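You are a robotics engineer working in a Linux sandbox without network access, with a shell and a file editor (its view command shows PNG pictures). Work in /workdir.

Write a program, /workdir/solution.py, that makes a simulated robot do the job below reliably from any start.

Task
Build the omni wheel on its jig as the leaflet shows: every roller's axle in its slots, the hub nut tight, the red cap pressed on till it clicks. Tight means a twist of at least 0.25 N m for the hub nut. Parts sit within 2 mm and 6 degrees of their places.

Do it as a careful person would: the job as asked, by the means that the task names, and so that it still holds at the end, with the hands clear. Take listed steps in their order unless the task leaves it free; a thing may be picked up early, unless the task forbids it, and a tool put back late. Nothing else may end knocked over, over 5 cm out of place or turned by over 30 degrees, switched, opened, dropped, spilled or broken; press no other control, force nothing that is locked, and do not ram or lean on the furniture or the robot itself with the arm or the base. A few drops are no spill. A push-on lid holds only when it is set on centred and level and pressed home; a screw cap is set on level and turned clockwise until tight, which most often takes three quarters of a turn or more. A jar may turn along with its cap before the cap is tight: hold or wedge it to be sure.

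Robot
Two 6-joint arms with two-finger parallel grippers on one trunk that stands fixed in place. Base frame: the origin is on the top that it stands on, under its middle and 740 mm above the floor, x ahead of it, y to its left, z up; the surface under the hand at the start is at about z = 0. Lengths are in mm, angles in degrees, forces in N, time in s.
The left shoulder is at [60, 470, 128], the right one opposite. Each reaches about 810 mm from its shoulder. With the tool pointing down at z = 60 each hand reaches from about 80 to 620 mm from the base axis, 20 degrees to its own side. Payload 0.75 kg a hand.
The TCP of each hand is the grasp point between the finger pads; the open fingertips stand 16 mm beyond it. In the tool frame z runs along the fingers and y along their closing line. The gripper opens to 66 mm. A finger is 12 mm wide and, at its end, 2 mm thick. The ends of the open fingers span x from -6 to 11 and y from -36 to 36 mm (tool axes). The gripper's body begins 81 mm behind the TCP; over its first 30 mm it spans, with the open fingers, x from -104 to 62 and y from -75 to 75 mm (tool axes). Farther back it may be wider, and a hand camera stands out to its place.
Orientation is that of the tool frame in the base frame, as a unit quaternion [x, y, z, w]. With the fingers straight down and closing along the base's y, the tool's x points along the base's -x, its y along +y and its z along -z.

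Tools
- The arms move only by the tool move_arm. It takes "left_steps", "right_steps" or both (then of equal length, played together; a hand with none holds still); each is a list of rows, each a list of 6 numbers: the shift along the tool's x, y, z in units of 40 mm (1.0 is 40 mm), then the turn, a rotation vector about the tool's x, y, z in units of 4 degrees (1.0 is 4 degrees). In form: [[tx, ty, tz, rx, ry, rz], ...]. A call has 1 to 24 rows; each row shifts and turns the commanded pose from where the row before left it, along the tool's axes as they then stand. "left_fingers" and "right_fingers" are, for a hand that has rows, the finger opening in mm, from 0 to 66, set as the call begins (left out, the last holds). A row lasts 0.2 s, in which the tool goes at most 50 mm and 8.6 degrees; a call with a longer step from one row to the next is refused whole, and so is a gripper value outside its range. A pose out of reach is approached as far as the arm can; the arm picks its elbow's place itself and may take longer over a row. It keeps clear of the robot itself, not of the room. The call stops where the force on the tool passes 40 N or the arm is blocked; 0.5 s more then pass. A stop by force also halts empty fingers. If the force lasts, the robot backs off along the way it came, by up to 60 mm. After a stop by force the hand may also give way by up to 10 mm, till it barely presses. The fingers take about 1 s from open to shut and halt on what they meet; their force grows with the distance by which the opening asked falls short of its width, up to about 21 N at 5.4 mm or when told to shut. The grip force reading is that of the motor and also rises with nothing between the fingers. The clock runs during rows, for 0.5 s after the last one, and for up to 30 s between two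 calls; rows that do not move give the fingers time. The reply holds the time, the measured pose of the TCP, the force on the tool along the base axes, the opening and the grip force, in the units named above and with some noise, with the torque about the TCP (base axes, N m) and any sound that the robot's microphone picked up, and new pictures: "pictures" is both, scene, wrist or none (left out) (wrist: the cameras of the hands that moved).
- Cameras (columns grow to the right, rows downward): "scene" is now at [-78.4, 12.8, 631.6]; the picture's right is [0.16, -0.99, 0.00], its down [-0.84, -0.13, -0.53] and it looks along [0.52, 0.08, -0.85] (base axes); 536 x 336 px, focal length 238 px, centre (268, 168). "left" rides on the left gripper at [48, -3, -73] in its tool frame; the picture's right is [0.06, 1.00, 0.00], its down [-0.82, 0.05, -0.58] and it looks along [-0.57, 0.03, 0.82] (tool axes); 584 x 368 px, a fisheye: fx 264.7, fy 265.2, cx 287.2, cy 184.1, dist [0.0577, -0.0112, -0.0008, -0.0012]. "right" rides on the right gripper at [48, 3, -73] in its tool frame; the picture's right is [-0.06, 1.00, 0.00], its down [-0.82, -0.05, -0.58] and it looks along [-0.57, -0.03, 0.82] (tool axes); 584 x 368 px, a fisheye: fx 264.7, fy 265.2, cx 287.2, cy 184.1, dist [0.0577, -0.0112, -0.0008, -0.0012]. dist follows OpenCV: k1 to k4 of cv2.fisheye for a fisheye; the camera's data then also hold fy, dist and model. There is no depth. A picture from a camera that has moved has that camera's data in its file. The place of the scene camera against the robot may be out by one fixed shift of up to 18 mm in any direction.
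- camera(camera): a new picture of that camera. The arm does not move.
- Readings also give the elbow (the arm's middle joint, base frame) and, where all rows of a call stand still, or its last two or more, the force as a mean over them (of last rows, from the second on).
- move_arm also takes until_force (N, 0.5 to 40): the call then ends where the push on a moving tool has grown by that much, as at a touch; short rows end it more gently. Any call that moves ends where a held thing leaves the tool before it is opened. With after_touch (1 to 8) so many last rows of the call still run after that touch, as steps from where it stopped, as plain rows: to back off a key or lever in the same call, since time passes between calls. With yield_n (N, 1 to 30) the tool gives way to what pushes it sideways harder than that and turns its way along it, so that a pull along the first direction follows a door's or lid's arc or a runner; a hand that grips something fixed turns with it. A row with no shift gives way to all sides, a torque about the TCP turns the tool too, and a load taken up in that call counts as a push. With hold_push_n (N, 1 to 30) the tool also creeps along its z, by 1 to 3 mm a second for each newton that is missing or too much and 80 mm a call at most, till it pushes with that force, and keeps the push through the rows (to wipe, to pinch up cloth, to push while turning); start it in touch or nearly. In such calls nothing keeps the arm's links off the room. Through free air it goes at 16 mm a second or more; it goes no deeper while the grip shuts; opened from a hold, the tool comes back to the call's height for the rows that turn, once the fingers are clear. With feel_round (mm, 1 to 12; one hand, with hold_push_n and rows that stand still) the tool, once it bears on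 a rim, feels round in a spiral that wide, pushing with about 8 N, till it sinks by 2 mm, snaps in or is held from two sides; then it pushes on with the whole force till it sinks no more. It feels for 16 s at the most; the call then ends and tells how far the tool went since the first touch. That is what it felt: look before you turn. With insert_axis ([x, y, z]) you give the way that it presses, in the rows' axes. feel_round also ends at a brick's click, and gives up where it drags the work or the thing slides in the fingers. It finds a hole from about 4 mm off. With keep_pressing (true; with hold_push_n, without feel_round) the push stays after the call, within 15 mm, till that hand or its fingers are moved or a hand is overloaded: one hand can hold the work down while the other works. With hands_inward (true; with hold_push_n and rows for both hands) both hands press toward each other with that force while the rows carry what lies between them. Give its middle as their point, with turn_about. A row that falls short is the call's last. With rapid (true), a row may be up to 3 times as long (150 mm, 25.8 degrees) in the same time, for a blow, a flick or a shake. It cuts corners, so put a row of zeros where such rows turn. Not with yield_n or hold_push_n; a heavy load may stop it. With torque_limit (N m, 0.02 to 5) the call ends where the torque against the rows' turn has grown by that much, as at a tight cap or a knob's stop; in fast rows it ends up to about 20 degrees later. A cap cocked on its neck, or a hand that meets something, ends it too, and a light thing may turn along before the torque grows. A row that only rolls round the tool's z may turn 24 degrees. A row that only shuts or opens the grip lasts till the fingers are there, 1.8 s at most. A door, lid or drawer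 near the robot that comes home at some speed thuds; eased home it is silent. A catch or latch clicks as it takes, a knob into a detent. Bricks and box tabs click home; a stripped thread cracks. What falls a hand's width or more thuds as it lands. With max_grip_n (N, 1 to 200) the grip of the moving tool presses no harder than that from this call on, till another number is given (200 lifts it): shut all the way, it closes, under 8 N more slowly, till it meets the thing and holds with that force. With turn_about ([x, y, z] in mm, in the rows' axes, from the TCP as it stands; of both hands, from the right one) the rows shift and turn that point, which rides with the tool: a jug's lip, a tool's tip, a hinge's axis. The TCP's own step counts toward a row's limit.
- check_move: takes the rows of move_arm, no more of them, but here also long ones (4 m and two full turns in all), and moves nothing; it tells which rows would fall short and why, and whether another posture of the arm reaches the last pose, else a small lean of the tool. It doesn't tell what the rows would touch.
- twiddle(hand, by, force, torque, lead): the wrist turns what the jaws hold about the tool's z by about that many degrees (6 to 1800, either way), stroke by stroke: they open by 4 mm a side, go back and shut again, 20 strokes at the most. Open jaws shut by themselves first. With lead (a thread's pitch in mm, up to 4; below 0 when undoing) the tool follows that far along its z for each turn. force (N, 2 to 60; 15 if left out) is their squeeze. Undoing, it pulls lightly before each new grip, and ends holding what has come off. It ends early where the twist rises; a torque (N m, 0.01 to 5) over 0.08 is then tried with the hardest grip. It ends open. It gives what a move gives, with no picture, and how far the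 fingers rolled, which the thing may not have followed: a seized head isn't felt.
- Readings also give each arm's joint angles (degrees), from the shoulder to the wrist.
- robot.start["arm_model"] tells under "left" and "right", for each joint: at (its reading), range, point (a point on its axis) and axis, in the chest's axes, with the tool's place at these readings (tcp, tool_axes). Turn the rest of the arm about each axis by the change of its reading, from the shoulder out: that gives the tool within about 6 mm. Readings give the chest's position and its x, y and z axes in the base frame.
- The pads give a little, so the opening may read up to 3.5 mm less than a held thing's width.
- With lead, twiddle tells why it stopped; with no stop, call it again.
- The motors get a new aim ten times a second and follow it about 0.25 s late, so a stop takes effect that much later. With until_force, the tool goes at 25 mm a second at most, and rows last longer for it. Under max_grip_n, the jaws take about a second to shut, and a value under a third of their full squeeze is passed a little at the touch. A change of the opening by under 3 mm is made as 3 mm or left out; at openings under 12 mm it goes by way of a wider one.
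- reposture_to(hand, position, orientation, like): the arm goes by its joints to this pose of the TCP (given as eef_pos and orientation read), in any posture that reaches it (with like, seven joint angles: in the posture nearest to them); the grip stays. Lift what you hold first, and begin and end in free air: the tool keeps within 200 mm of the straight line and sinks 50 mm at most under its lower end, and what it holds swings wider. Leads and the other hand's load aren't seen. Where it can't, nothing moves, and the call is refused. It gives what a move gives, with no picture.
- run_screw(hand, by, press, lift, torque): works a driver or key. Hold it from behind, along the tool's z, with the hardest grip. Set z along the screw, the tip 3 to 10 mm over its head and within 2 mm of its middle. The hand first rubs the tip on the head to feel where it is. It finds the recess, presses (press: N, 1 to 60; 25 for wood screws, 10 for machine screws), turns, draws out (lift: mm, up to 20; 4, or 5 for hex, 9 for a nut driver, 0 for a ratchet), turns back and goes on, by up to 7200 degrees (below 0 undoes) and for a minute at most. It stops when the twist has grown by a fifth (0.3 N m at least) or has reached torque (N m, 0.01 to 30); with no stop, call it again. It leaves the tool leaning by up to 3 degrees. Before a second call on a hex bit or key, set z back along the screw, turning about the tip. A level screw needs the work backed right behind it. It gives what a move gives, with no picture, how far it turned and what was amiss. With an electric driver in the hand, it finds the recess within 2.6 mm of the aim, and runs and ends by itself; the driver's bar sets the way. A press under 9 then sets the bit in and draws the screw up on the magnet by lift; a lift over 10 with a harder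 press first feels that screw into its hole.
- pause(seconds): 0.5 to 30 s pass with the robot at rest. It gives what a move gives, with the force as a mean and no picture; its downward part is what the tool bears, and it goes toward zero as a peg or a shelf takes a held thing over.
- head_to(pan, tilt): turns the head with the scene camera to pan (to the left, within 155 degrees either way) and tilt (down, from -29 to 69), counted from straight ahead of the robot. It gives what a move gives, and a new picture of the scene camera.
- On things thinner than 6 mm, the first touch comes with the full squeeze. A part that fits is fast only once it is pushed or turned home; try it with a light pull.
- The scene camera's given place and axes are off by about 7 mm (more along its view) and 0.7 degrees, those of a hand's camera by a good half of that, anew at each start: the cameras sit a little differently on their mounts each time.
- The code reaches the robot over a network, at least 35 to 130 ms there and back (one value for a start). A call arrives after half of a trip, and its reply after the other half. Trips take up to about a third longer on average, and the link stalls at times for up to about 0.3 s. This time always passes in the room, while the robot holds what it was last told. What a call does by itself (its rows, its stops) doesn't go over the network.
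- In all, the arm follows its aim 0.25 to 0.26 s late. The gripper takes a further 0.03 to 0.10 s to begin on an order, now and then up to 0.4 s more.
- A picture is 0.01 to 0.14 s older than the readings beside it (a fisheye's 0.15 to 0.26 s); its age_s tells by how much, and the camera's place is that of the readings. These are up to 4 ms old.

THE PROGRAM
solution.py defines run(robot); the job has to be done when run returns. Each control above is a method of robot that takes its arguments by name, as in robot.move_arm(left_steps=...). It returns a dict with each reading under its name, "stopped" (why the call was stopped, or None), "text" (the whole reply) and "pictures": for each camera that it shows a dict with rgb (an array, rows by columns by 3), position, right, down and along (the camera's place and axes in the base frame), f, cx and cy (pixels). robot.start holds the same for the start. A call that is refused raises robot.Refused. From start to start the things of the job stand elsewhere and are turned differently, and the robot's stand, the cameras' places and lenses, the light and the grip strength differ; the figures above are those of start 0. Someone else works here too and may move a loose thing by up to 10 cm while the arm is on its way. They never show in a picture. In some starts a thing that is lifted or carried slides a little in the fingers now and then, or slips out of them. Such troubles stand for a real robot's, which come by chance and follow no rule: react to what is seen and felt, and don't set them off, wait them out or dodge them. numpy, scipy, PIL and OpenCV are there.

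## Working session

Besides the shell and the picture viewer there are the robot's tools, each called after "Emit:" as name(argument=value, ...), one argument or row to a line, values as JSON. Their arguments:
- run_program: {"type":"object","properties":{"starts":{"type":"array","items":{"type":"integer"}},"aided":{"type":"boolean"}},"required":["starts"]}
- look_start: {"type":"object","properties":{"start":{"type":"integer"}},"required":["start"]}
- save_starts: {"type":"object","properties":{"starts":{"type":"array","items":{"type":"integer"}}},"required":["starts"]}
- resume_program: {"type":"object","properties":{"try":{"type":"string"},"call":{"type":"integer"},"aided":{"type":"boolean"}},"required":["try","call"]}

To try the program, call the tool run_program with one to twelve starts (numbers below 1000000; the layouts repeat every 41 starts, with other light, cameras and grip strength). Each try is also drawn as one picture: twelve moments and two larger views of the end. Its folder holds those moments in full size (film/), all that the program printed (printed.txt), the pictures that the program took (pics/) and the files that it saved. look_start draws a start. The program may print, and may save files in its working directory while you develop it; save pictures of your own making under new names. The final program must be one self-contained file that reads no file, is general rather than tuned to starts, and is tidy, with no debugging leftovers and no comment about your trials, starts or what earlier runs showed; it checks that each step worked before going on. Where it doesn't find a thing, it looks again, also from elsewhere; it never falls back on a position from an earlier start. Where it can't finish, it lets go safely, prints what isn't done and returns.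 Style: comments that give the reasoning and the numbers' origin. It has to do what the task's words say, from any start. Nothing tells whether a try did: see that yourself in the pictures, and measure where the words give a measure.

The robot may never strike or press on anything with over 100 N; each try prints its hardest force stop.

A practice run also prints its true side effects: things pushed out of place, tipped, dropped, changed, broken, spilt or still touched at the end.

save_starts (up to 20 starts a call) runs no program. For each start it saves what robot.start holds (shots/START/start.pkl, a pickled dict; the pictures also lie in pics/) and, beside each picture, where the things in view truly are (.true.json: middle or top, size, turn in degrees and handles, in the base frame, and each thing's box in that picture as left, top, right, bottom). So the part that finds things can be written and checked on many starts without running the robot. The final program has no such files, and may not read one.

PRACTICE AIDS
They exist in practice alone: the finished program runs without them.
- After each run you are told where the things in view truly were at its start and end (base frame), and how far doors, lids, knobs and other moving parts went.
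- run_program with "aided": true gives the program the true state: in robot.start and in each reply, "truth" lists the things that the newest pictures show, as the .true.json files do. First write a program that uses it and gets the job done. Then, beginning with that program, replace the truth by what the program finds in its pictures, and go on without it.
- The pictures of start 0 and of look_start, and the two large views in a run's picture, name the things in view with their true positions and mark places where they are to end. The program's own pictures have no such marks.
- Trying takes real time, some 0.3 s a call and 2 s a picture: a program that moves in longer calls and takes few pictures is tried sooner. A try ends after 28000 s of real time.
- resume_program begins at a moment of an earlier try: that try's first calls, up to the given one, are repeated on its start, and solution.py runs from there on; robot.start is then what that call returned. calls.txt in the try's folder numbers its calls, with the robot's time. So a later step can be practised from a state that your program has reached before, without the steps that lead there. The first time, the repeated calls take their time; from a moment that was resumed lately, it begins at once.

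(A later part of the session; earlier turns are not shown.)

```bash
cd /workdir && ls && wc -l src/* solution.py && cat build.sh && cat src/s6_job.py
```

```text
__pycache__
an1.py
an2.py
an3.py
base.py
build.sh
core.py
crop.py
dbg.py
dev.py
e1.py
e10.py
e11.py
e12.py
e13.py
e2.py
e3.py
e4.py
e5.py
e6.py
e7.py
e8.py
e9.py
ex.py
f1.pkl
f1.py
f2.pkl
f2.py
f3.py
f4.pkl
f4.py
f5.py
f6.py
f7.py
f8.py
f9.py
g1.pkl
g1.py
g10.py
g2.py
g3.py
g4.py
g5.py
g6.py
g7.py
g8.py
g9.py
geo.py
hook.py
kin.py
lay.py
lg.py
mm.py
mont.py
pics
plot.py
runs
shots
solution.py
src
start0
t.py
trk.py
up.py
v
    99 src/s0_head.py
   295 src/s1_shapes.py
   160 src/s2_fit.py
   303 src/s3_arm.py
   165 src/s4_see.py
   135 src/s5_plan.py
   546 src/s6_job.py
  1825 solution.py
  3528 total
#!/bin/bash
# ./build.sh [extra files]  -> solution.py ; core.py is the same without extras
cd /workdir; cat src/s?_*.py > core.py; cat core.py "$@" > solution.py; python3 -m py_compile solution.py
# ---------------------------------------------------------------------------------------------
# The job
# ---------------------------------------------------------------------------------------------

COVER_SEAT = HUB_TOP + MIDDLE_TOP
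THREAD_START = 101.8        # the nut slides down the stud this far before its thread takes
NUT_SEAT = COVER_SEAT + 18.5
THREAD_PITCH = 1.5
CAP_SEAT = 106.3

# The heights over its seat from which a part comes straight down, and at which it has to enter
# something: a roller's barrel goes between two arms, then its axle into their slots; the plates
# go over the post, and the cover then over the middle plate's boss; nut and cap go over the stud.
CLEAR = dict(roller=32, middle=78, cover=51, nut=32, cap=27)
GATES = dict(roller=(11.4, 4.5), middle=(45,), cover=(9,), nut=(STUD_TOP - THREAD_START,), cap=(STUD_TOP - CAP_SEAT,))

RELAY = 5.                  # the cost of setting a part down and taking it anew
NEAR_WHEEL = 125.           # closer to its axis, the grown wheel is in the way of a grasp


def stages():
    """The parts' seats in the hub's frame, in the leaflet's order."""
    def rollers(turn, face):
        return [Thing('roller', pose(*polar(SLOT_RADIUS, a, face - AXLE_DEPTH), rz=a + 90)) for a in turn + FIVE]

    return [('the lower rollers', rollers(36, HUB_TOP)),
            ('the middle plate', [Thing('middle', pose(z=HUB_TOP))]),
            ('the upper rollers', rollers(0, COVER_SEAT)),
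            ('the cover plate', [Thing('cover', pose(z=COVER_SEAT))]),
            ('the hub nut', [Thing('nut', pose(z=THREAD_START))]),
            ('the red cap', [Thing('cap', pose(z=CAP_SEAT))])]


class Job:
    def __init__(self, robot):
        self.robot, self.calibration = robot, Calibration()
        self.arms = [Arm(robot, side, self.calibration) for side in SIDES]
        self.table = Table(self.calibration, [arm.shoulder for arm in self.arms])
        self.stages = stages()
        self.busy = None                        # the arm that is not parked
        self.surveys = 0
        self.inspected = False                  # whether all rollers were seen in their slots since the last change
        self.tight = False

    @property
    def hub(self):
        return self.calibration.hub

    @property
    def loose(self):
        """The kinds of which some are not built in yet."""
        return {seat.kind for _, seats in self.stages for seat in seats if seat not in self.table.built}

    @property
    def near_arm(self):
        return min(self.arms, key=lambda arm: np.hypot(*(arm.shoulder - self.hub[:3, 3])[:2]))

    def room(self, target=None):
        """All that is in a hand's way; a thing that is to be taken shows best where the table is."""
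        floor = target.pose[2, 3] - LOOKS[target.kind].rest if target else 0.
        return Room(self.table.obstacles([thing for thing in self.table.things if thing is not target]), floor)

    # ----- moving about -----

    def travel(self, arm, goal, fingers=None):
        if self.busy not in (None, arm):
            self.park(self.busy)
        self.busy = arm
        if arm.lost:
            arm.resync()
        arm.follow(route(arm, self.room(), goal, max(arm.opening, fingers or 0)), fingers=fingers)

    def park(self, arm):
        """Out to the side, where it is clear of the other arm and of the scene camera's view."""
        self.travel(arm, downward(arm.shoulder[0] + 220, arm.shoulder[1], 260), OPEN)
        self.busy = None

    def over_wheel(self, arm, z, yaw, pitch=0., roll=0.):
        """Hold the empty hand over the wheel; an arm that has far to reach leans it outward."""
        away = (self.hub[:3, 3] - arm.shoulder)[:2]
        bearing, lean = np.degrees(np.arctan2(away[1], away[0])), max(0, np.hypot(*away) - 480) / 5
        T = downward(*self.hub[:2, 3], z, bearing + yaw, pitch, roll) @ pose(x=15)
        for extra in range(0, 30, 3):
            goal = placed(T[:3, 3], rot(polar(-lean - extra, bearing + 90)) @ T[:3, :3])
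            if arm.slack(goal) > 2:
                break
        self.travel(arm, goal, OPEN)

    # ----- looking -----

    def look_round(self, arm):
        picture = arm.look()
        self.table.spot(picture, self.loose)
        return picture

    def see_wheel(self, arm, picture, reach=8, blockers=(), without=None):
        """Calibrate on the wheel, and give its pose as this picture shows it."""
        wheel = self.table.wheel(without)
        fit = picture.fit(wheel, picture.slide(wheel, self.hub, reach, blockers), (5, 5, 5, 3, 3, 3), blockers=blockers)
        # With fewer edge points in view, a fit is worth less than the calibration that there is.
        if fit.count > 120 and fit.score > .5 and arm.learn_from(picture, fit, lambda: self.hub):
            return picture.fit(wheel, fit.pose, (1, 1, 1, .5, .5, 1), (1.5, 1, .8), blockers, prior=self.hub).pose
        return None

    def see_load(self, arm, picture):
        """Measure how the part lies in the fingers: it may have slid there."""
        if arm.opening < arm.grip.width - 6:
            raise Trouble(f'the {arm.load.kind} has left the fingers')
        shape, looks, expected = arm.load.shape, LOOKS[arm.load.kind], arm.tool @ arm.held
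        blockers = [(self.table.wheel(), self.hub, -1)]
        doubt = np.where(np.array(looks.doubt) < 1, .01, (2, 2, 2, 3, 3, 3))
        fit = picture.fit(shape, expected, doubt, blockers=blockers)
        if fit.score < .75:
            seeds = [arm.tool @ pose(*FINGERTIP, ry=swing) @ pose(*(0, 0, slip) - FINGERTIP) @ arm.held
                     for swing in (-10, 0, 10) for slip in (0, 4)]
            fit = max([fit] + [picture.fit(shape, picture.slide(shape, T, 16), 2 * doubt, blockers=blockers) for T in seeds],
                      key=lambda fit: fit.score)
        if fit.score < .45:
            raise Trouble(f'the {arm.load.kind} is not seen in the fingers')
        arm.held = inv(arm.tool) @ fit.pose

    def sight(self, arm):
        """Measure the part in the fingers and the wheel in one picture; gives the wheel's pose."""
        picture = arm.look()
        self.see_load(arm, picture)
        seen = inv(picture.camera) @ arm.tool @ arm.held
        picture.blockers.append((arm.load.shape, arm.tool @ arm.held, 1.5))
        wheel = self.see_wheel(arm, picture)
        arm.held = arm.camera @ seen
        return self.hub if wheel is None else wheel

    def see_scene(self):
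        """The scene camera's picture and the hub in it, from other head turns if need be."""
        pan, down = self.robot.start['head pan, tilt']
        for turn in (0, 15, -15):
            reply = self.robot.head_to(pan=pan + turn, tilt=down) if turn else self.robot.camera(camera='scene')
            picture = Picture(reply['pictures']['scene'])
            for fit in find_hub(picture):
                return picture, fit.pose
        raise Trouble('the hub plate is not to be seen')

    def calibrate(self, arm):
        """Four views of the hub, with the wrist turned far between them, tell the joints apart."""
        pictures, views = [], [(215, 0), (170, 80, 8, 10), (165, -80, 12, -8), (160, 0, 25)]
        for view in views + [(z + 25, yaw + 30) for z, yaw, *_ in views]:
            self.over_wheel(arm, *view)
            picture = arm.look()
            if pictures:
                known = self.see_wheel(arm, picture, 40) is not None
            else:
                fits = [fit for fit in find_hub(picture) if abs(wrap(heading(fit.pose) - heading(self.hub))) < 20]
                known = fits and arm.learn_from(picture, fits[0], lambda: self.hub)
            pictures += [picture] * bool(known)
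            if len(pictures) == len(views):
                return pictures
        raise Trouble(f'the {arm.side} hand does not see the hub plate')

    def survey(self, arm):
        """Look over an arm's half of the table; each time from other places."""
        side, n = np.sign(arm.shoulder[1]), self.surveys
        y, yaw = [(260, 0), (130, -25), (380, 20)][n % 3]
        for x, pitch in ((190, 22), (190, 3), (270, 0), (370, -4)):
            self.travel(arm, downward(x, side * y, 275 - 25 * (n // 3 % 2), side * yaw, pitch), OPEN)
            self.look_round(arm)

    def begin(self):
        for arm in self.arms:
            self.park(arm)
            arm.resync()
            if not any(arm.find_fingers() for _ in range(3)):
                raise Trouble(f'the {arm.side} hand does not see its fingers')
        scene, hub = self.see_scene()
        self.calibration.state[30:] = *hub[:2, 3], heading(hub)
        for arm in self.arms:
            pictures = self.calibrate(arm)
            if not self.table.things:           # the hub now shows how far off the scene camera is
                scene.move_to(pose(*self.hub[:3, 3] - hub[:3, 3]) @ scene.camera)
                self.table.merge('leaflet', find_leaflet(scene)[:1])
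                self.table.merge('rack', recognise(scene, 'rack', candidates(scene, 'rack', 4)))
            for picture in pictures:
                self.table.spot(picture, self.loose)
            self.survey(arm)
        self.surveys += 1

    # ----- taking and leaving parts -----

    def choose(self, things, seats):
        """The cheapest arm, grip and way to take one of these things, on to one of the seats."""
        best, room = None, self.room()
        least = np.inf
        for arm in self.arms:
            for grip in GRIPS[things[0].kind]:
                onward = easiest(arm, room, seats, grip.held, grip.after, self.hub, RELAY).cost
                for thing in things:
                    cost = (grip.cost + min(onward, RELAY) + 2 * thing.failures + .3 * (arm is not self.busy)
                            - 6 * (apart(thing.pose, self.hub) < NEAR_WHEEL))
                    if cost < least:
                        way = easiest(arm, self.room(thing), [thing], grip.held, grip.before, bound=least - cost)
                        if cost + way.cost < least:
                            least, best = cost + way.cost, (arm, grip, way)
        if best is None:
            raise Trouble(f'no {things[0].kind} can be reached')
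        return best

    def take(self, arm, grip, way):
        """Pick a thing up. Gives False where a closer look shows that the plan does not hold."""
        thing = way.place

        def grasp():
            return thing.pose @ way.turn @ inv(grip.held)

        for height in (70, 25):
            planned = grasp()
            if height == 25:
                arm.glide(raised(planned, height), 12)
            else:
                self.travel(arm, raised(planned, height), grip.before)
            self.look_round(arm)
            if (thing not in self.table.things or apart(planned, grasp()) > height / 2.5
                    or strain(arm, grasp()) + crowding(self.room(thing), grasp(), grip.before) > way.cost + 3):
                return False
        goal = grasp()
        depth = apply(goal, FINGERTIP)[2]
        arm.glide(arm.swung(goal, 11), 5)
        arm.settle(arm.swung(goal, apply(arm.tool, FINGERTIP)[2] - depth), (.9, .9, 3, 1, 1, 1.5))
        if arm.sink(depth) > 2.5:
            raise Trouble(f'the fingers do not get down to the {thing.kind}')
        arm.set_fingers(0)
        arm.load, arm.grip, arm.held = thing, grip, inv(arm.tool) @ thing.pose @ way.turn
        arm.held[1, 3] = 0                      # the fingers centre it
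        self.table.things.remove(thing)
        if not grip.width - 5 < arm.opening < grip.width + 3:
            raise Trouble(f'the fingers have not got the {thing.kind}')
        arm.glide(raised(arm.tool, 40), 8)
        self.see_load(arm, arm.look())
        return True

    def leave(self, arm):
        """Open the fingers and draw them straight up."""
        arm.relax()
        arm.set_fingers(arm.grip.after)
        arm.load = None
        arm.glide(raised(arm.tool, 38), 5)

    def free_spots(self, arm):
        """Places on the table for the part in the hand, which the arm nearer the wheel reaches too."""
        thing = arm.load
        spots = np.array([(x, y, 10.) for x in range(80, 460, 20) for y in range(-360, 361, 20)])
        clear = np.min([shape.distance(apply(inv(T), spots)) for shape, T in self.table.obstacles(self.table.things)], 0)
        clear = np.minimum(clear - thing.shape.radius, np.hypot(*(spots - self.hub[:3, 3])[:, :2].T) - NEAR_WHEEL + 30)
        cost = 4 * np.maximum(0, 45 - clear) + .1 * np.hypot(*(spots - arm.tool[:3, 3])[:, :2].T)
        for user in (arm, self.near_arm):
            cost += np.maximum(0, abs(np.hypot(*(spots - user.shoulder)[:, :2].T) - 380) - 90)
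        turns = range(0, 180, 30) if thing.kind == 'roller' else [0]
        return [Thing(thing.kind, pose(x, y, LOOKS[thing.kind].rest, rz=turn))
                for x, y, _ in spots[np.argsort(np.where(clear > 8, cost, np.inf))[:4]] for turn in turns]

    def set_down(self, arm):
        """Lay the part in the hand on a free spot of the table."""
        thing = arm.load
        way = easiest(arm, self.room(), self.free_spots(arm), arm.held, arm.grip.before)
        if way is NO_WAY:
            raise Trouble(f'there is no room for the {thing.kind}')
        goal = way.place.pose @ way.turn @ inv(arm.held)
        self.travel(arm, raised(goal, 45))
        arm.glide(arm.swung(goal, 8), 8)
        arm.sink(apply(goal, FINGERTIP)[2] - 2)         # here the table's height is sure to 2 mm
        self.leave(arm)
        thing.pose = way.place.pose
        self.table.things.append(thing)
        self.look_round(arm)

    # ----- building parts in -----

    def enter(self, arm, seat, gate):
        """Bring the part in the hand through a gate, so high over its seat (a pose on the wheel)."""
        def over_seat():
            return (arm.tool @ arm.held)[2, 3] - (wheel @ seat)[2, 3]

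        wheel = self.hub
        # The measured miss is a few tenths of a mm; later tries feel about by a little more.
        for aside in ((0, 0), (0, 0), (.7, .7), (-.7, -.7), (.7, -.7), (-.7, .7)):
            def goal(height):
                return arm.swung(pose(*aside, gate - 1) @ wheel @ seat @ inv(arm.held), height - gate + 1, arm.held[:3, 3])

            if not gate + 2.5 < over_seat() < gate + 6:
                arm.glide(goal(gate + 4.5), 4)
            wheel = self.sight(arm)
            arm.settle(goal(np.clip(over_seat(), gate + 3, gate + 6)), (.5, .5, 2, .6, .6, .8), arm.held[:3, 3])
            arm.sink((wheel @ seat)[2, 3] + gate - 4, arm.held[:3, 3])
            self.calibration.loosen()
            if over_seat() < gate - 2:
                return wheel
        raise Trouble(f'the {arm.load.kind} does not go in')

    def lower(self, arm, goal):
        """Let a part that is guided now straight down, till it is home or sticks."""
        def left():
            return (arm.tool @ arm.held)[2, 3] - goal[2, 3]

        while left() > 1:
            before = left()
            step = min(before + .5, 8)
            arm.glide(raised(goal, before - step) @ inv(arm.held), 2.5, free=False)
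            if before - left() < step / 3:
                break

    def press(self, arm, depth):
        """Push straight down till the cap clicks, or the hand has sunk by depth. The soft joints give
        about 1.2 N for each mm that the command goes on; the robot would break off at 40 N."""
        floor = arm.tool[2, 3] - depth
        for _ in range(45):
            if arm.clicked or np.linalg.norm(arm.reply[arm.side + '_force']) > 35 or arm.tool[2, 3] < floor:
                break
            arm.send([arm.inverse(raised(arm.forward(arm.aim), -1.5))])

    def press_on_top(self, arm):
        """Where the cap slid in the grip before it clicked: press on it with the shut fingertips."""
        top = self.hub @ pose(z=CAP_SEAT + 15.5)
        goal = pose(*top[:3, 3], rz=heading(arm.tool @ pose(ry=180))) @ pose(ry=180) @ pose(*-FINGERTIP)
        arm.glide(arm.swung(goal, 6), 5, fingers=0)
        arm.settle(arm.swung(goal, 6), (.7, .7, 2, 1, 1, 30))
        arm.sink(top[2, 3])
        self.press(arm, 6)
        arm.relax()
        arm.glide(raised(arm.tool, 25), 5)
        arm.set_fingers(OPEN)

    def build_in(self, arm, way):
        """Put the part in the hand into its seat, and look whether it is there."""
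        thing, seat = arm.load, way.place.pose @ way.turn
        self.travel(arm, raised(self.hub @ seat, CLEAR[thing.kind]) @ inv(arm.held))
        self.sight(arm)
        arm.clicked = self.inspected = False
        for gate in GATES[thing.kind]:
            wheel = self.enter(arm, seat, gate)
        if thing.kind == 'cap':
            self.press(arm, 8)
        else:
            self.lower(arm, wheel @ seat)
        self.leave(arm)
        self.calibration.loosen()
        self.table.built.append(way.place)
        fit = self.measure(arm, [way.place])[0]
        if not seated(fit, way.place):
            self.inspect(arm, [way.place])

    # ----- checking -----

    def measure(self, arm, seats):
        """Take a picture, and fit the part at each of these seats, in the wheel's frame."""
        picture, seat = arm.look(), seats[0]
        wheel = self.see_wheel(arm, picture, blockers=[(seat.shape, self.hub @ seat.pose, 1.5)], without=seat)
        wheel, fits = self.hub if wheel is None else wheel, []
        for seat in seats:
            blockers = [(self.table.wheel(seat), wheel, .3)]
            doubt = np.where(np.array(LOOKS[seat.kind].doubt) < 1, .01, (2, 2, 3, 3, 4, 4))

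            def best(shifts):
                return max((picture.fit(seat.shape, wheel @ seat.pose @ pose(0, *shift), doubt, (3, 2, 1.5, 1, .8), blockers)
                            for shift in shifts), key=lambda fit: fit.score)

            fit = best([(0, 0), (0, 3), (0, 6)])
            if fit.score < .7:                  # a roller may lie beside its slots, another part stick high up
                shifts = ([(y, 6) for y in (-10, -5, 5, 10)] if seat.kind == 'roller'
                          else [(0, z) for z in range(-4, CLEAR[seat.kind] - 20, 4)])
                fit = max(fit, best(shifts), key=lambda fit: fit.score)
            fit.pose = inv(wheel) @ fit.pose
            fits.append(fit)
        return fits

    def inspect(self, arm, seats):
        """Look at parts from up to four sides. One that no view shows in its seat is loose again."""
        views = {seat: [] for seat in seats}
        for yaw in (70, -70, 0, 150):
            self.over_wheel(arm, seats[0].pose[2, 3] + 110, yaw)
            for seat, fit in zip(list(views), self.measure(arm, list(views))):
                views[seat].append(fit)
                if seated(fit, seat) and fit.score > max(fit.score for fit in views[seat]) - .1:
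                    del views[seat]
            if not views:
                return
        for seat, fits in views.items():
            self.table.built.remove(seat)
            fit = max(fits, key=lambda fit: fit.score * (fit.count > 50))
            if fit.score > .7:
                self.table.things.append(Thing(seat.kind, self.hub @ fit.pose))
        raise Trouble(f'a {seats[0].kind} is not in its seat')

    def search_wheel(self, arm, kind):
        """Look for a lost part on top of the wheel."""
        top = max([HUB_TOP] + [part.pose[2, 3] + LOOKS[part.kind].plane for part in self.table.built
                               if part.kind in ('middle', 'cover')])
        for yaw in (0, 80, -80):
            self.over_wheel(arm, top + 135, yaw)
            picture, blockers = self.look_round(arm), [(self.table.wheel(), self.hub, -1)]
            seeds = [T for base in range(int(top) - 24, int(top) + 25, 12) for T in candidates(picture, kind, 6, blockers, base)]
            fits = [fit for fit in recognise(picture, kind, seeds, blockers)
                    if fit.score > .8 and apart(fit.pose, self.hub) < 75 and all(
                        np.linalg.norm((fit.pose - self.hub @ part.pose)[:3, 3]) > 15
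                        for part in self.table.built if part.kind == kind)]
            if self.table.merge(kind, fits[:1]):
                return

    # ----- the nut -----

    def tighten(self, seat):
        """Turn the nut down, stroke by stroke with the wrist's roll."""
        arm, tip = self.near_arm, np.array([0, 0, FINGERTIP[2]])

        def grasp():
            x, y, z = (self.hub @ seat.pose)[:3, 3]
            return downward(x, y, z + 3.5 + tip[2], heading(arm.tool @ pose(ry=180)))

        self.over_wheel(arm, seat.pose[2, 3] + 60, 0)
        arm.glide(raised(grasp(), 15), 8, fingers=52)
        arm.glide(grasp(), 4)
        for _ in range(12):                     # six turns take seven strokes
            arm.roll(-160 - arm.q[5])
            fit = self.measure(arm, [seat])[0]
            if fit.score < .55 or apart(fit.pose, seat.pose) > 2.5:
                arm.glide(raised(arm.tool, 40), 5)
                return self.inspect(arm, [seat])
            seat.pose = pose(z=fit.pose[2, 3])
            arm.settle(grasp(), (.5, .5, 1.2, .6, .6, 30), tip)
            arm.set_fingers(0)
            # The nut's height is sure to about 1 mm; till there it runs freely. From its seat on the
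            # twist grows by 0.04 N m a degree. The reading includes up to 0.08 N m of the wrist's
            # own friction, and the fingers slip at about 0.45.
            free = (seat.pose[2, 3] - NUT_SEAT - 1.4) / THREAD_PITCH * 360
            twists = [arm.roll(np.clip(free, 0, 160 - arm.q[5]))]
            while arm.q[5] < 157 and twists[-1] < .42 and not (len(twists) > 6 and min(twists[-6:]) > .34):
                twists.append(arm.roll(8 if twists[-1] < .13 else 2.5))
            arm.set_fingers(52)                 # while it still twists: the wrist's spring would undo the nut
            self.calibration.loosen()
            if twists[-1] > .34 and seat.pose[2, 3] < NUT_SEAT + 2.5:
                self.tight = True
                arm.glide(raised(arm.tool, 40), 5)
                return
        raise Trouble('the nut does not get tight')

    # ----- the order of things -----

    def fetch(self, things, seats):
        """Take one of the things and build it in, or else lay it where that is easier."""
        arm, grip, way = self.choose(things, seats)
        way.place.failures += 1                 # till it is shown otherwise
        if self.take(arm, grip, way):
            arm.load.failures -= 1
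            way = easiest(arm, self.room(), seats, arm.held, grip.after, self.hub, RELAY + 2)
            if way is NO_WAY:
                self.set_down(arm)
            else:
                self.build_in(arm, way)

    def search(self, kind):
        """Look for a missing part: over the table, nearer arm first, and on the wheel."""
        for arm in sorted(self.arms, key=lambda arm: arm is not self.busy):
            if not self.table.of(kind):
                self.survey(arm)
        self.surveys += 1
        if not self.table.of(kind):
            self.search_wheel(self.near_arm, kind)

    def recover(self):
        """After trouble: get the hand clear, and lay down what it holds."""
        arm, self.inspected = self.busy, False
        if arm is None:
            return
        if arm.load and arm.opening < arm.grip.width - 6:
            arm.load = None
        arm.relax()
        if not arm.load:
            arm.set_fingers(max(arm.opening, arm.grip.after if arm.grip else OPEN))
        arm.glide(raised(arm.tool, np.clip(170 - arm.tool[2, 3], 0, 60)), 6)
        if arm.load:
            arm.load.failures += 1
            self.see_load(arm, arm.look())
            self.set_down(arm)
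        else:
            self.look_round(arm)

    def step(self):
        """Do the next thing that the wheel needs. Gives False when there is none."""
        built = self.table.built
        done = [all(seat in built for seat in seats) for _, seats in self.stages] + [False]
        now = done.index(False)
        below = self.stages[now - 1][1]
        free = [seat for _, seats in self.stages[now:now + 1] for seat in seats if seat not in built]
        kind = free[0].kind if free else None
        # Parts for later must not lie where the wheel grows, nor anything on the wheel when a plate comes.
        in_the_way = [thing for thing in self.table.of(*self.loose) if apart(thing.pose, self.hub) < NEAR_WHEEL
                      and not thing.kind == kind == 'roller' and (thing.kind != kind or thing.pose[2, 3] > 30)]
        if in_the_way:
            self.fetch(in_the_way[:1], [])
        elif kind in ('middle', 'cover') and not self.inspected:
            plates = self.table.of(kind) or [Thing(kind, self.hub)]
            self.inspect(min(self.arms, key=lambda arm: np.linalg.norm(arm.shoulder - plates[0].pose[:3, 3])), below)
            self.inspected = True
        elif kind == 'cap' and not self.tight:
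            self.tighten(below[0])
        elif kind and self.table.of(kind):
            self.fetch(self.table.of(kind), free)
        elif kind:
            self.search(kind)
        elif not any(arm.clicked for arm in self.arms):
            self.over_wheel(self.near_arm, CAP_SEAT + 60, 0)
            self.measure(self.near_arm, below)
            self.press_on_top(self.near_arm)
            self.inspect(self.near_arm, below)
        else:
            return False
        return True

    def work(self):
        self.begin()
        self.go_on()

    def go_on(self):
        troubled, troubles = False, 0
        for _ in range(70):
            try:
                if troubled:
                    self.recover()
                    troubled = False
                if not self.step():
                    break
            except Trouble as trouble:
                print(trouble)
                troubled, troubles = True, troubles + 1
                if troubles > 8:
                    break
        if self.busy:
            self.park(self.busy)


def seated(fit, seat):
    """Whether a fit shows a part in its seat. A roller that has missed its slots is 5 mm higher,
    and one with one end out is 2.5 mm higher and tilted by 6 degrees."""
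    x, y, z, *turn = twist(inv(seat.pose) @ fit.pose)
    low, high = (-4, 3) if seat.kind == 'nut' else (-2.5, 2.2)
    return fit.score > .6 and fit.count > 50 and np.hypot(x, y) < 2.5 and low < z < high and np.linalg.norm(turn) < 5


def run(robot):
    Job(robot).work()
```

```bash
cd /workdir && cat src/s0_head.py src/s1_shapes.py src/s2_fit.py
```

```text
"""Build the omni wheel on its jig.

The leaflet's order: five rollers into the hub plate, the middle plate, five rollers into that,
the cover plate, the hub nut, the red cap.

The arms' readings are several millimetres and degrees off, and an axle's slot forgives less than
2 mm. So every part has an edge model, which is fitted to the pictures of the hand cameras: that
calibrates each arm, measures how a part lies in the fingers, aims it, and checks it afterwards.

Lengths are in mm, angles in degrees; a pose is a 4 x 4 matrix.
"""
from collections import namedtuple
from functools import cache
from itertools import islice

import cv2
import numpy as np
from scipy.spatial import ConvexHull
from scipy.spatial.transform import Rotation


class Trouble(Exception):
    """A step did not work out."""


# ---------------------------------------------------------------------------------------------
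# Poses
# ---------------------------------------------------------------------------------------------

def rot(vector):
    return cv2.Rodrigues(np.radians(np.asarray(vector, float)))[0]


def rotvec(matrix):
    return np.degrees(Rotation.from_matrix(matrix).as_rotvec())


def pose(x=0., y=0., z=0., rx=0., ry=0., rz=0.):
    """A shift, then a turn given as a rotation vector."""
    T = np.eye(4)
    T[:3, :3], T[:3, 3] = rot((rx, ry, rz)), (x, y, z)
    return T


def placed(point, matrix):
    T = np.eye(4)
    T[:3, :3], T[:3, 3] = matrix, point
    return T


def inv(T):
    return placed(-T[:3, :3].T @ T[:3, 3], T[:3, :3].T)


def apply(T, points):
    return np.asarray(points, float) @ T[:3, :3].T + T[:3, 3]


def twist(T):
    """The six numbers that pose() makes T from."""
    return np.r_[T[:3, 3], rotvec(T[:3, :3])]


def raised(T, height):
    return pose(z=height) @ T


def heading(T):
    return np.degrees(np.arctan2(T[1, 0], T[0, 0]))


def tilt(T):
    return np.degrees(np.arccos(np.clip(T[2, 2], -1, 1)))


def apart(A, B):
    """The level distance between two poses."""
    return np.hypot(*(A[:2, 3] - B[:2, 3]))


def wrap(angle, period=360):
    return (angle + period / 2) % period - period / 2


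def polar(r, angle, z=0.):
    a = np.radians(angle)
    return np.stack(np.broadcast_arrays(r * np.cos(a), r * np.sin(a), z), -1)


def level(points, z):
    points = np.array(points, float)
    return np.c_[points[:, :2], np.full(len(points), z)]


def orthonormal(columns):
    u, _, v = np.linalg.svd(np.array(columns, float).T)
    return u @ v


# ---------------------------------------------------------------------------------------------
# Models of the things
# ---------------------------------------------------------------------------------------------

class Shape:
    """A rigid thing: points on its edges, to fit to pictures, and convex solids, which hide what
    lies behind them and which the hand must keep clear of."""

    def __init__(self, step=2.5):
        self.step = step                        # distance between edge points
        self.sharp = np.zeros((0, 6))           # points on sharp edges, with the edge's direction
        self.rings = np.zeros((0, 4))           # round about z: r, z and the profile's direction
        self.planes = np.zeros((0, 4))          # the solids' faces, solid after solid
        self.first = []                         # each solid's first face
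        self.corners = np.zeros((0, 3))         # the solids' corners
        self.skin = np.zeros((0, 3))            # and points between them, 8 mm apart at most
        self.parts = []                         # (shape, pose) whose edges count as this one's

    def _along(self, points):
        points = np.array(points, float)
        for a, b in zip(points[:-1], points[1:]):
            length = np.linalg.norm(b - a)
            n = max(1, round(length / self.step))
            yield np.c_[a + np.outer((np.arange(n) + .5) / n, b - a), np.tile((b - a) / length, (n, 1))]

    def line(self, points, closed=False):
        points = np.r_[points, points[:1]] if closed else points
        self.sharp = np.vstack([self.sharp, *self._along(points)])

    def arc(self, r, z, start=0, end=360, centre=(0, 0, 0)):
        n = max(1, round(np.radians(end - start) * r / self.step))
        a = start + (np.arange(n) + .5) / n * (end - start)
        self.sharp = np.r_[self.sharp, np.c_[polar(r, a, z) + centre, polar(1, a + 90)]]

    def solid(self, points):
        hull = ConvexHull(points)
        self.first.append(len(self.planes))
        self.planes = np.r_[self.planes, np.unique(hull.equations.round(4), axis=0)]
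        self.corners = np.r_[self.corners, points]
        ends = hull.points[hull.simplices[:, [0, 1, 1, 2, 2, 0]].reshape(-1, 2)]
        skin = np.concatenate([np.linspace(a, b, int(np.linalg.norm(b - a) / 8) + 2) for a, b in ends])
        self.skin = np.r_[self.skin, np.unique(skin.round(2), axis=0)]

    def prism(self, outline, bottom, top):
        self.solid(np.r_[level(outline, bottom), level(outline, top)])

    def box(self, xs, ys, zs):
        self.solid([(x, y, z) for x in xs for y in ys for z in zs])

    def lathe(self, profile):
        """A round body about z, from its (r, z) profile."""
        self.rings = np.vstack([self.rings, *self._along(profile)])
        self.solid(np.concatenate([polar(r, np.arange(0, 360, 22.5), z) for r, z in profile]))

    def add(self, part, T, edges=True):
        normals = part.planes[:, :3] @ T[:3, :3].T
        self.first += [len(self.planes) + k for k in part.first]
        self.planes = np.r_[self.planes, np.c_[normals, part.planes[:, 3] - normals @ T[:3, 3]]]
        self.corners = np.r_[self.corners, apply(T, part.corners)]
        self.skin = np.r_[self.skin, apply(T, part.skin)]
        if edges:
            self.parts.append((part, T))
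        return self

    @property
    def radius(self):
        return np.hypot(self.corners[:, 0], self.corners[:, 1]).max()

    def edges(self, eye):
        """Edge points and directions, with the outlines that the round bodies have from eye."""
        r, z, dr, dz = self.rings.T
        cosine = (r + dr / dz * (eye[2] - z)) / (np.hypot(*eye[:2]) + 1e-6)
        ok = abs(cosine) < .97
        facing, half = np.degrees(np.arctan2(eye[1], eye[0])), np.degrees(np.arccos(cosine[ok]))
        found = [self.sharp] + [np.c_[polar(r[ok], a, z[ok]), polar(dr[ok], a, dz[ok])]
                                for a in (facing - half, facing + half)]
        for part, T in self.parts:
            e = part.edges(apply(inv(T), eye))
            found.append(np.c_[apply(T, e[:, :3]), e[:, 3:] @ T[:3, :3].T])
        return np.concatenate(found)

    def _heights(self, points):
        planes = self.planes.astype(np.float32)
        return planes[:, :3] @ points.T.astype(np.float32) + planes[:, 3:]

    def hides(self, points, eye, grow=-.3):
        """Which points lie behind a solid (grown by that much), seen from eye."""
        if not self.first or not len(points):
            return np.zeros(len(points), bool)
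        e, p = self._heights(eye[None]) - grow, self._heights(points) - grow
        with np.errstate(divide='ignore', invalid='ignore'):
            cross = e / (e - p)                 # where the ray from the eye passes each face
        enter = np.maximum.reduceat(np.where(e > 0, np.where(p > 0, 2, cross), 0), self.first)
        leave = np.minimum.reduceat(np.where((e <= 0) & (p > 0), cross, 1), self.first)
        return (enter < leave).any(0)

    def distance(self, points):
        """From each point to the nearest solid; it comes out short near the corners."""
        return np.maximum.reduceat(self._heights(points), self.first).min(0)


# All measures below come from fitting these models to hand-camera pictures. A part's z runs up
# from its underside; the corners of the five-sided post and holes lie at 0, 72, ... degrees.
FIVE = 72 * np.arange(5)
WHEEL_RADIUS = 61.7
SLOT_RADIUS = 51.4          # from the wheel's axis to a roller's middle
HUB_TOP = 47.0              # the hub plate's upper face, over the table
MIDDLE_TOP = 27.3           # the middle plate's slotted face, over its underside
AXLE_DEPTH = 2.2            # a seated axle's middle, under the slotted face
STUD_TOP = 113.5


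def add_spider(shape, turn, stem, gap, disc, bottom, top, slotted=False):
    """Five arms: stems of half width stem, whose heads leave twice gap free for a roller."""
    c, s = np.cos(np.radians(36)), np.sin(np.radians(36))

    def face(u):
        return np.array([u * c + gap * s, u * s - gap * c, 0])

    root, knee = np.array([np.sqrt(disc ** 2 - stem ** 2), stem, 0]), np.array([(gap + stem * c) / s, stem, 0])
    tip, slot_in, slot_out = face(np.sqrt(WHEEL_RADIUS ** 2 - gap ** 2)), face(47.9), face(55.5)
    head, neck = np.degrees(np.arctan2(tip[1], tip[0])), np.degrees(np.arcsin(stem / disc))
    mirror = np.array([1, -1, 1])
    for angle in turn + FIVE:
        R = rot((0, 0, angle)).T
        for side in (1, mirror):
            def at(z, *points):
                return level(np.array(points) * side @ R, z)
            shape.line(at(bottom, root, knee, tip))
            if slotted:
                shape.line(at(top, root, knee, slot_in, (47.9 / c, 0, 0)))
                shape.line(at(top, slot_out, tip))
            else:
                shape.line(at(top, root, knee, tip))
            for corner in (knee, tip):
                shape.line(np.r_[at(bottom, corner), at(top, corner)])
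        for z in (bottom, top):
            shape.arc(WHEEL_RADIUS, z, angle - head, angle + head)
        shape.arc(disc, top if slotted else bottom, angle + neck, angle + 72 - neck)
        inner = root * (.9, 1, 1)
        shape.prism(np.array([inner, knee, knee * mirror, inner * mirror]) @ R, bottom, top)
        shape.prism(np.r_[[knee, knee * mirror], polar(WHEEL_RADIUS, np.linspace(-head, head, 4))] @ R, bottom, top)


def hub_shape():
    """The hub plate with its post and stud; z counts from the table."""
    shape = Shape()
    add_spider(shape, 0, 5.15, 21.25, 21.7, 30.5, HUB_TOP, slotted=True)
    shape.lathe([(21.7, 18), (21.7, HUB_TOP)])
    shape.arc(21.7, 18)
    post = np.array([polar(15, FIVE, HUB_TOP), polar(15, FIVE, 88.6), polar(11.9, FIVE, 93)])
    for ring in post:
        shape.line(ring, closed=True)
    for k in range(5):
        shape.line(post[:, k])
    shape.solid(post.reshape(-1, 3))
    shape.lathe([(5, 93), (5, STUD_TOP)])
    shape.arc(5, STUD_TOP)
    return shape


def jig_shape():
    shape = Shape()
    x, y, z = 34.3, 74.5, 7.2
    shape.lathe([(30.2, z), (30.2, 18)])
    shape.arc(30.2, z)
    shape.arc(30.2, 18)
    for m in (1, -1):                           # the plate's corners are rounded over 8 mm
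        shape.line([(m * x, 8 - y, z), (m * x, y - 8, z)])
        shape.line([(8 - x, m * y, z), (x - 8, m * y, z)])
        for n in (1, -1):
            shape.arc(3.5, z, centre=(m * 24.1, n * 64.2, 0))
    shape.box((-x, x), (-y, y), (0, z))
    return shape


def middle_shape():
    shape = Shape()
    add_spider(shape, 0, 4.35, 22.85, 21.6, 0, 10.8)
    add_spider(shape, 36, 5.2, 21.2, 21.6, 10.8, MIDDLE_TOP, slotted=True)
    shape.lathe([(21.6, 0), (21.6, MIDDLE_TOP)])
    shape.lathe([(19.7, MIDDLE_TOP), (19.7, 36.3)])
    shape.arc(19.7, 36.3)
    shape.line(polar(15.1, FIVE, 36.3), closed=True)
    return shape


def cover_shape():
    shape = Shape()
    add_spider(shape, 36, 4.25, 22.8, 26.2, 0, 7.7)
    shape.lathe([(26.2, 0), (26.2, 18.5)])
    shape.arc(26.2, 18.5)
    shape.line(polar(15.05, FIVE, 18.5), closed=True)
    return shape


def roller_shape():
    """A roller about its middle, with the axle along x."""
    shape = Shape(1.5)
    t = np.linspace(-1, 1, 7)
    shape.lathe(np.c_[12.48 - 2.84 * t ** 2 - .46 * t ** 4, 19.87 * t])
    for m in (1, -1):
        shape.arc(9.18, m * 19.87)
        shape.arc(5.37, m * 19.87)              # the bright washer
        shape.lathe([(1.95, m * 19.87), (1.95, m * 25)])
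        shape.arc(1.95, m * 25)
    return Shape().add(shape, pose(ry=90))


def nut_shape():
    shape = Shape(1.5)
    shape.lathe([(19, 0), (19, 12)])
    for r, z in ((19, 0), (19, 12), (5, 12)):
        shape.arc(r, z)
    return shape


def cap_shape():
    shape = Shape(1.)
    profile = [(9, 0), (9, 11), (6, 14)]
    shape.lathe(profile)
    for r, z in profile:
        shape.arc(r, z)
    return shape


def rack_shape():
    """A channel along x, open at both ends."""
    shape = Shape(5)
    half = np.array([(32, 0), (32, 20), (21.4, 20), (21.4, 4)])
    for m in (1, -1):
        for y, z in half:
            shape.line([(-122, m * y, z), (122, m * y, z)])
        shape.line([(m * 122, y, z) for y, z in np.r_[half, half[::-1] * (-1, 1)]], closed=True)
        shape.box((-122, 122), (m * 21.4, m * 32), (0, 20))
    shape.box((-122, 122), (-32, 32), (0, 4))
    return shape


def leaflet_shape():
    """An A3 board that leans back at 60 degrees, from the middle of its foot."""
    shape = Shape(10)
    shape.line([(0, -210, 5), (0, 210, 5), (148, 210, 263), (148, -210, 263)], closed=True)
    shape.solid([(x, y, z) for x, z in ((0, 0), (0, 5), (148, 263), (193, 0)) for y in (-210, 210)])
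    return shape


def finger_shape(side):
    """A finger in the tool's frame, as it stands when the hand is shut."""
    shape, mirror = Shape(), np.array([1, side, 1])
    near, far, outer = (8.7, 0, 16), (-1.5, 0, 16), (8.7, .55, 16)
    knee, back, bulge = (18.5, 4, -33.9), (-19.7, 4.45, -40.9), (19, 21.35, -33.9)
    for points in ((back, far, near, knee), (outer, bulge), ((-13.3, 6.1, -43.9), (3.1, 1.3, -.9))):
        shape.line(np.array(points) * mirror)
    shape.solid(np.array([near, far, outer, (-1.5, 2, 16), knee, back, bulge, (-19.7, 24, -40.9)]) * mirror)
    side_view = (18.5, -34), (25, -41), (27, -47), (25, -53), (19, -56), (19, -81), (-24, -81), (-24, -45)
    shape.solid(np.array([(x, y, z) for x, z in side_view for y in (4.5, min(27, 4.5 - z / 2))]) * mirror)
    return shape


def body_shape():
    """The gripper's body as the task gives it, the camera, and the wrist behind them."""
    shape = Shape()
    shape.box((-104, 62), (-75, 75), (-111, -81))
    shape.box((30, 66), (-22, 22), (-81, -64))
    shape.box((-70, 70), (-55, 55), (-250, -111))
    return shape


def stand_shape(shoulders):
    """The robot's mast with its foot, and the bases of the arms."""
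    shape, base = Shape(), Shape()
    shape.lathe([(55, 0), (55, 100)])
    shape.lathe([(22, 100), (22, 450)])
    base.lathe([(100, 0), (100, 75)])
    for x, y, _ in shoulders:
        shape.add(base, pose(x, y))
    return shape


HUB, JIG, BODY = hub_shape(), jig_shape(), body_shape()
SHAPES = dict(roller=roller_shape(), middle=middle_shape(), cover=cover_shape(), nut=nut_shape(), cap=cap_shape(),
              rack=rack_shape(), leaflet=leaflet_shape(), hub=Shape().add(HUB, pose()).add(JIG, pose()))
FINGERS = {side: finger_shape(side) for side in (1, -1)}
FINGERTIP = np.array([3.6, 0, 16])              # between the fingertips, in the tool's frame


@cache
def jaws(opening):
    shape = Shape()
    for side, finger in FINGERS.items():
        shape.add(finger, pose(y=side * opening / 2))
    return shape


# ---------------------------------------------------------------------------------------------
# Fitting a model to a picture
# ---------------------------------------------------------------------------------------------

def grain_of(image):
    """The edges' direction as a doubled angle, fading out under 4 grey levels a pixel."""
    smooth = cv2.GaussianBlur(image, (0, 0), .8)
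    gx, gy = cv2.Sobel(smooth, -1, 1, 0) / 8, cv2.Sobel(smooth, -1, 0, 1) / 8
    xx, xy, yy = (gx * gx).sum(2), (gx * gy).sum(2), (gy * gy).sum(2)
    return cv2.GaussianBlur(np.dstack([xx - yy, 2 * xy]) / (xx + yy + 16)[..., None], (0, 0), 1.2)


def doubled(normals):
    return np.c_[normals[:, 0] ** 2 - normals[:, 1] ** 2, 2 * normals.prod(1)]


class Picture:
    """One picture, with the camera's pose and the known things that stand in its view."""

    GAMMA = 1.5     # undoes enough of the camera's tone curve for an edge to lie where it looks

    def __init__(self, data, camera=None):
        self.rgb = data['rgb']
        self.focal = np.array([data['f'], data.get('fy', data['f'])])
        self.centre = np.array([data['cx'], data['cy']])
        self.dist = data.get('dist')
        self.given = placed(data['position'], orthonormal([data['right'], data['down'], data['along']]))
        self.camera = self.given if camera is None else camera
        self.blockers = []                      # (shape, pose, margin)
        self.linear = cv2.GaussianBlur(255 * (self.rgb.astype(np.float32) / 255) ** self.GAMMA, (0, 0), .6)
        self.grain = grain_of(self.linear)

    def move_to(self, camera):
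        """Correct the camera's pose; the hand in the picture goes with it."""
        shift = camera @ inv(self.camera)
        self.camera, self.blockers = camera, [(shape, shift @ T, margin) for shape, T, margin in self.blockers]

    def _bend(self, angle):
        return 1 + sum(k * angle ** (2 * n + 2) for n, k in enumerate(self.dist))

    def project(self, points):
        """The pixels of points that are given in the camera's frame."""
        if self.dist is None:
            return points[..., :2] / np.maximum(points[..., 2:], 1e-6) * self.focal + self.centre
        r = np.hypot(points[..., 0], points[..., 1]) + 1e-9
        angle = np.minimum(np.arctan2(r, points[..., 2]), 1.6)
        return points[..., :2] * (angle * self._bend(angle) / r)[..., None] * self.focal + self.centre

    def pixels(self, points):
        return self.project(apply(inv(self.camera), points))

    def rays(self, pixels):
        """Unit rays in the camera's frame."""
        m = (np.asarray(pixels, float) - self.centre) / self.focal
        r = np.linalg.norm(m, axis=-1, keepdims=True) + 1e-9
        angle = np.arctan(r)
        if self.dist is not None:
            for _ in range(8):
                angle = r / self._bend(angle)
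        return np.concatenate([m * np.sin(angle) / r, np.cos(angle)], -1)

    def shows(self, points, blockers=()):
        """Which points lie in the picture and behind no known thing."""
        local = apply(inv(self.camera), points)
        u, v = self.project(local).T
        height, width = self.rgb.shape[:2]
        ok = (u > 4) & (u < width - 5) & (v > 4) & (v < height - 5)
        ok &= local[:, 2] > .55 * np.hypot(local[:, 0], local[:, 1])    # a fisheye's round frame
        for shape, T, margin in [*self.blockers, *blockers]:
            back = inv(T)
            ok[ok] = ~shape.hides(apply(back, points[ok]), apply(back, self.camera[:3, 3]), margin)
        return ok

    def colours(self, points):
        return cv2.remap(self.rgb, self.pixels(points)[None].astype(np.float32), None, cv2.INTER_LINEAR)[0] + 1.

    def visible_edges(self, shape, T, blockers=()):
        eye = apply(inv(T), self.camera[:3, 3])
        edges = shape.edges(eye)
        edges = edges[self.shows(apply(T, edges[:, :3]), blockers)]
        sight = edges[:, :3] - eye
        sight /= np.linalg.norm(sight, axis=1, keepdims=True)
        edges = edges[abs((sight * edges[:, 3:]).sum(1)) < .95]         # not those seen end on
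        return edges[~shape.hides(edges[:, :3], eye)]

    def outline(self, edges, T):
        """The pixels of edge points, and the edges' normals there."""
        pixels = self.pixels(apply(T, edges[:, :3]))
        along = self.pixels(apply(T, edges[:, :3] + .1 * edges[:, 3:])) - pixels
        return pixels, along[:, ::-1] * (-1, 1) / (np.linalg.norm(along, axis=1, keepdims=True) + 1e-12)

    def steps(self, pixels, normals, reach):
        """Along each normal: where the colour steps, and how sure (0 to 1) each step is."""
        k = np.arange(-reach - 1, reach + 1.01, .5)
        tangents = normals[:, ::-1] * (1, -1)
        grid = (pixels[:, None, None] + k[:, None] * normals[:, None, None]
                + np.array([-1.5, 0, 1.5])[:, None, None] * tangents[:, None, None])
        colour = cv2.remap(self.linear, grid.astype(np.float32).reshape(-1, len(k), 2), None, cv2.INTER_CUBIC,
                           borderMode=cv2.BORDER_REPLICATE).reshape(len(pixels), 3, len(k), 3).mean(1)
        slope = np.linalg.norm(colour[:, 2:] - colour[:, :-2], axis=2)
        # The cameras' grain is about 1.5 grey levels in the dark and 5.5 in white.
        grey = (np.maximum(colour.mean(2)[:, 2:-2], 0) / 255 + 1e-3) ** (1 / self.GAMMA)
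        noise = (1.5 + 4 * grey) * self.GAMMA * grey ** (self.GAMMA - 1)
        a, b, c = slope[:, :-2], slope[:, 1:-1], slope[:, 2:]
        peak = (b > a) & (b >= c)
        where = k[2:-2] + .25 * (a - c) / np.minimum(a - 2 * b + c, -1e-6)
        return np.where(peak, where, 0), np.where(peak, b ** 2 / (b ** 2 + (1.5 * noise) ** 2), 0)

    def slide(self, shape, T, reach, blockers=()):
        """Swing a model about the camera, by up to reach pixels, to where its edges fit best."""
        edges = self.visible_edges(shape, T, blockers)
        if len(edges) < 8:
            return T
        pixels, normals = self.outline(edges[::max(1, len(edges) // 300)], T)
        shifts = np.arange(-(reach // 2), reach // 2 + 1) * 2
        u, v = np.round(pixels).astype(int).T
        grain = self.grain[np.clip(v[:, None, None] + shifts[:, None], 0, self.rgb.shape[0] - 1),
                           np.clip(u[:, None, None] + shifts, 0, self.rgb.shape[1] - 1)]
        match = np.einsum('nk,nijk->ij', doubled(normals), grain)
        row, column = np.unravel_index(match.argmax(), match.shape)
        middle = pixels.mean(0)
        swing = np.degrees(np.cross(self.rays(middle), self.rays(middle + (shifts[column], shifts[row]))))
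        return self.camera @ pose(0, 0, 0, *swing) @ inv(self.camera) @ T

    def fit(self, shape, T, doubt, widths=(4, 2.5, 1.5, 1, .8), blockers=(), prior=None):
        """Move a model from T till its edges lie on the picture's.

        doubt is the spread of the six pose numbers about prior (or T), in the model's own frame.
        Each round weighs the colour steps that lie within about its width (pixels) of an edge.
        """
        prior = T if prior is None else prior
        stiffness = np.diag(1 / np.array(doubt, float) ** 2)
        for n, width in enumerate(widths):
            if n % 2 == 0:
                edges = self.visible_edges(shape, T, blockers)
            if len(edges) < 8:
                return Fit(prior, 0., 0, stiffness)
            pixels, normals = self.outline(edges, T)
            where, sure = self.steps(pixels, normals, np.ceil(2.5 * width))
            J = np.array([((self.pixels(apply(T @ pose(*d), edges[:, :3])) - pixels) * normals).sum(1) * 100
                          for d in np.eye(6) * .01]).T
            strain, change = twist(inv(prior) @ T), np.zeros(6)
            for _ in range(5):
                w = sure * np.exp(-.5 * ((where - (J @ change)[:, None]) / width) ** 2)
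                total = w.sum(1) + 1e-9
                weight = (w * sure).sum(1) / (total + .25) / (2 * width) ** 2
                information = J.T @ (J * weight[:, None]) + stiffness
                change = np.linalg.solve(information, J.T @ (weight * (w * where).sum(1) / total) - stiffness @ strain)
            T = T @ pose(*change)
        score = (sure * (abs(where - (J @ change)[:, None]) < 1)).max(1).mean()
        return Fit(T, score, len(edges), information)


class Fit:
    """A fitted pose; score is the share of the count visible edge points that lie on an edge."""

    def __init__(self, T, score, count, information):
        self.pose, self.score, self.count, self.spread = T, float(score), count, np.linalg.inv(information)
```

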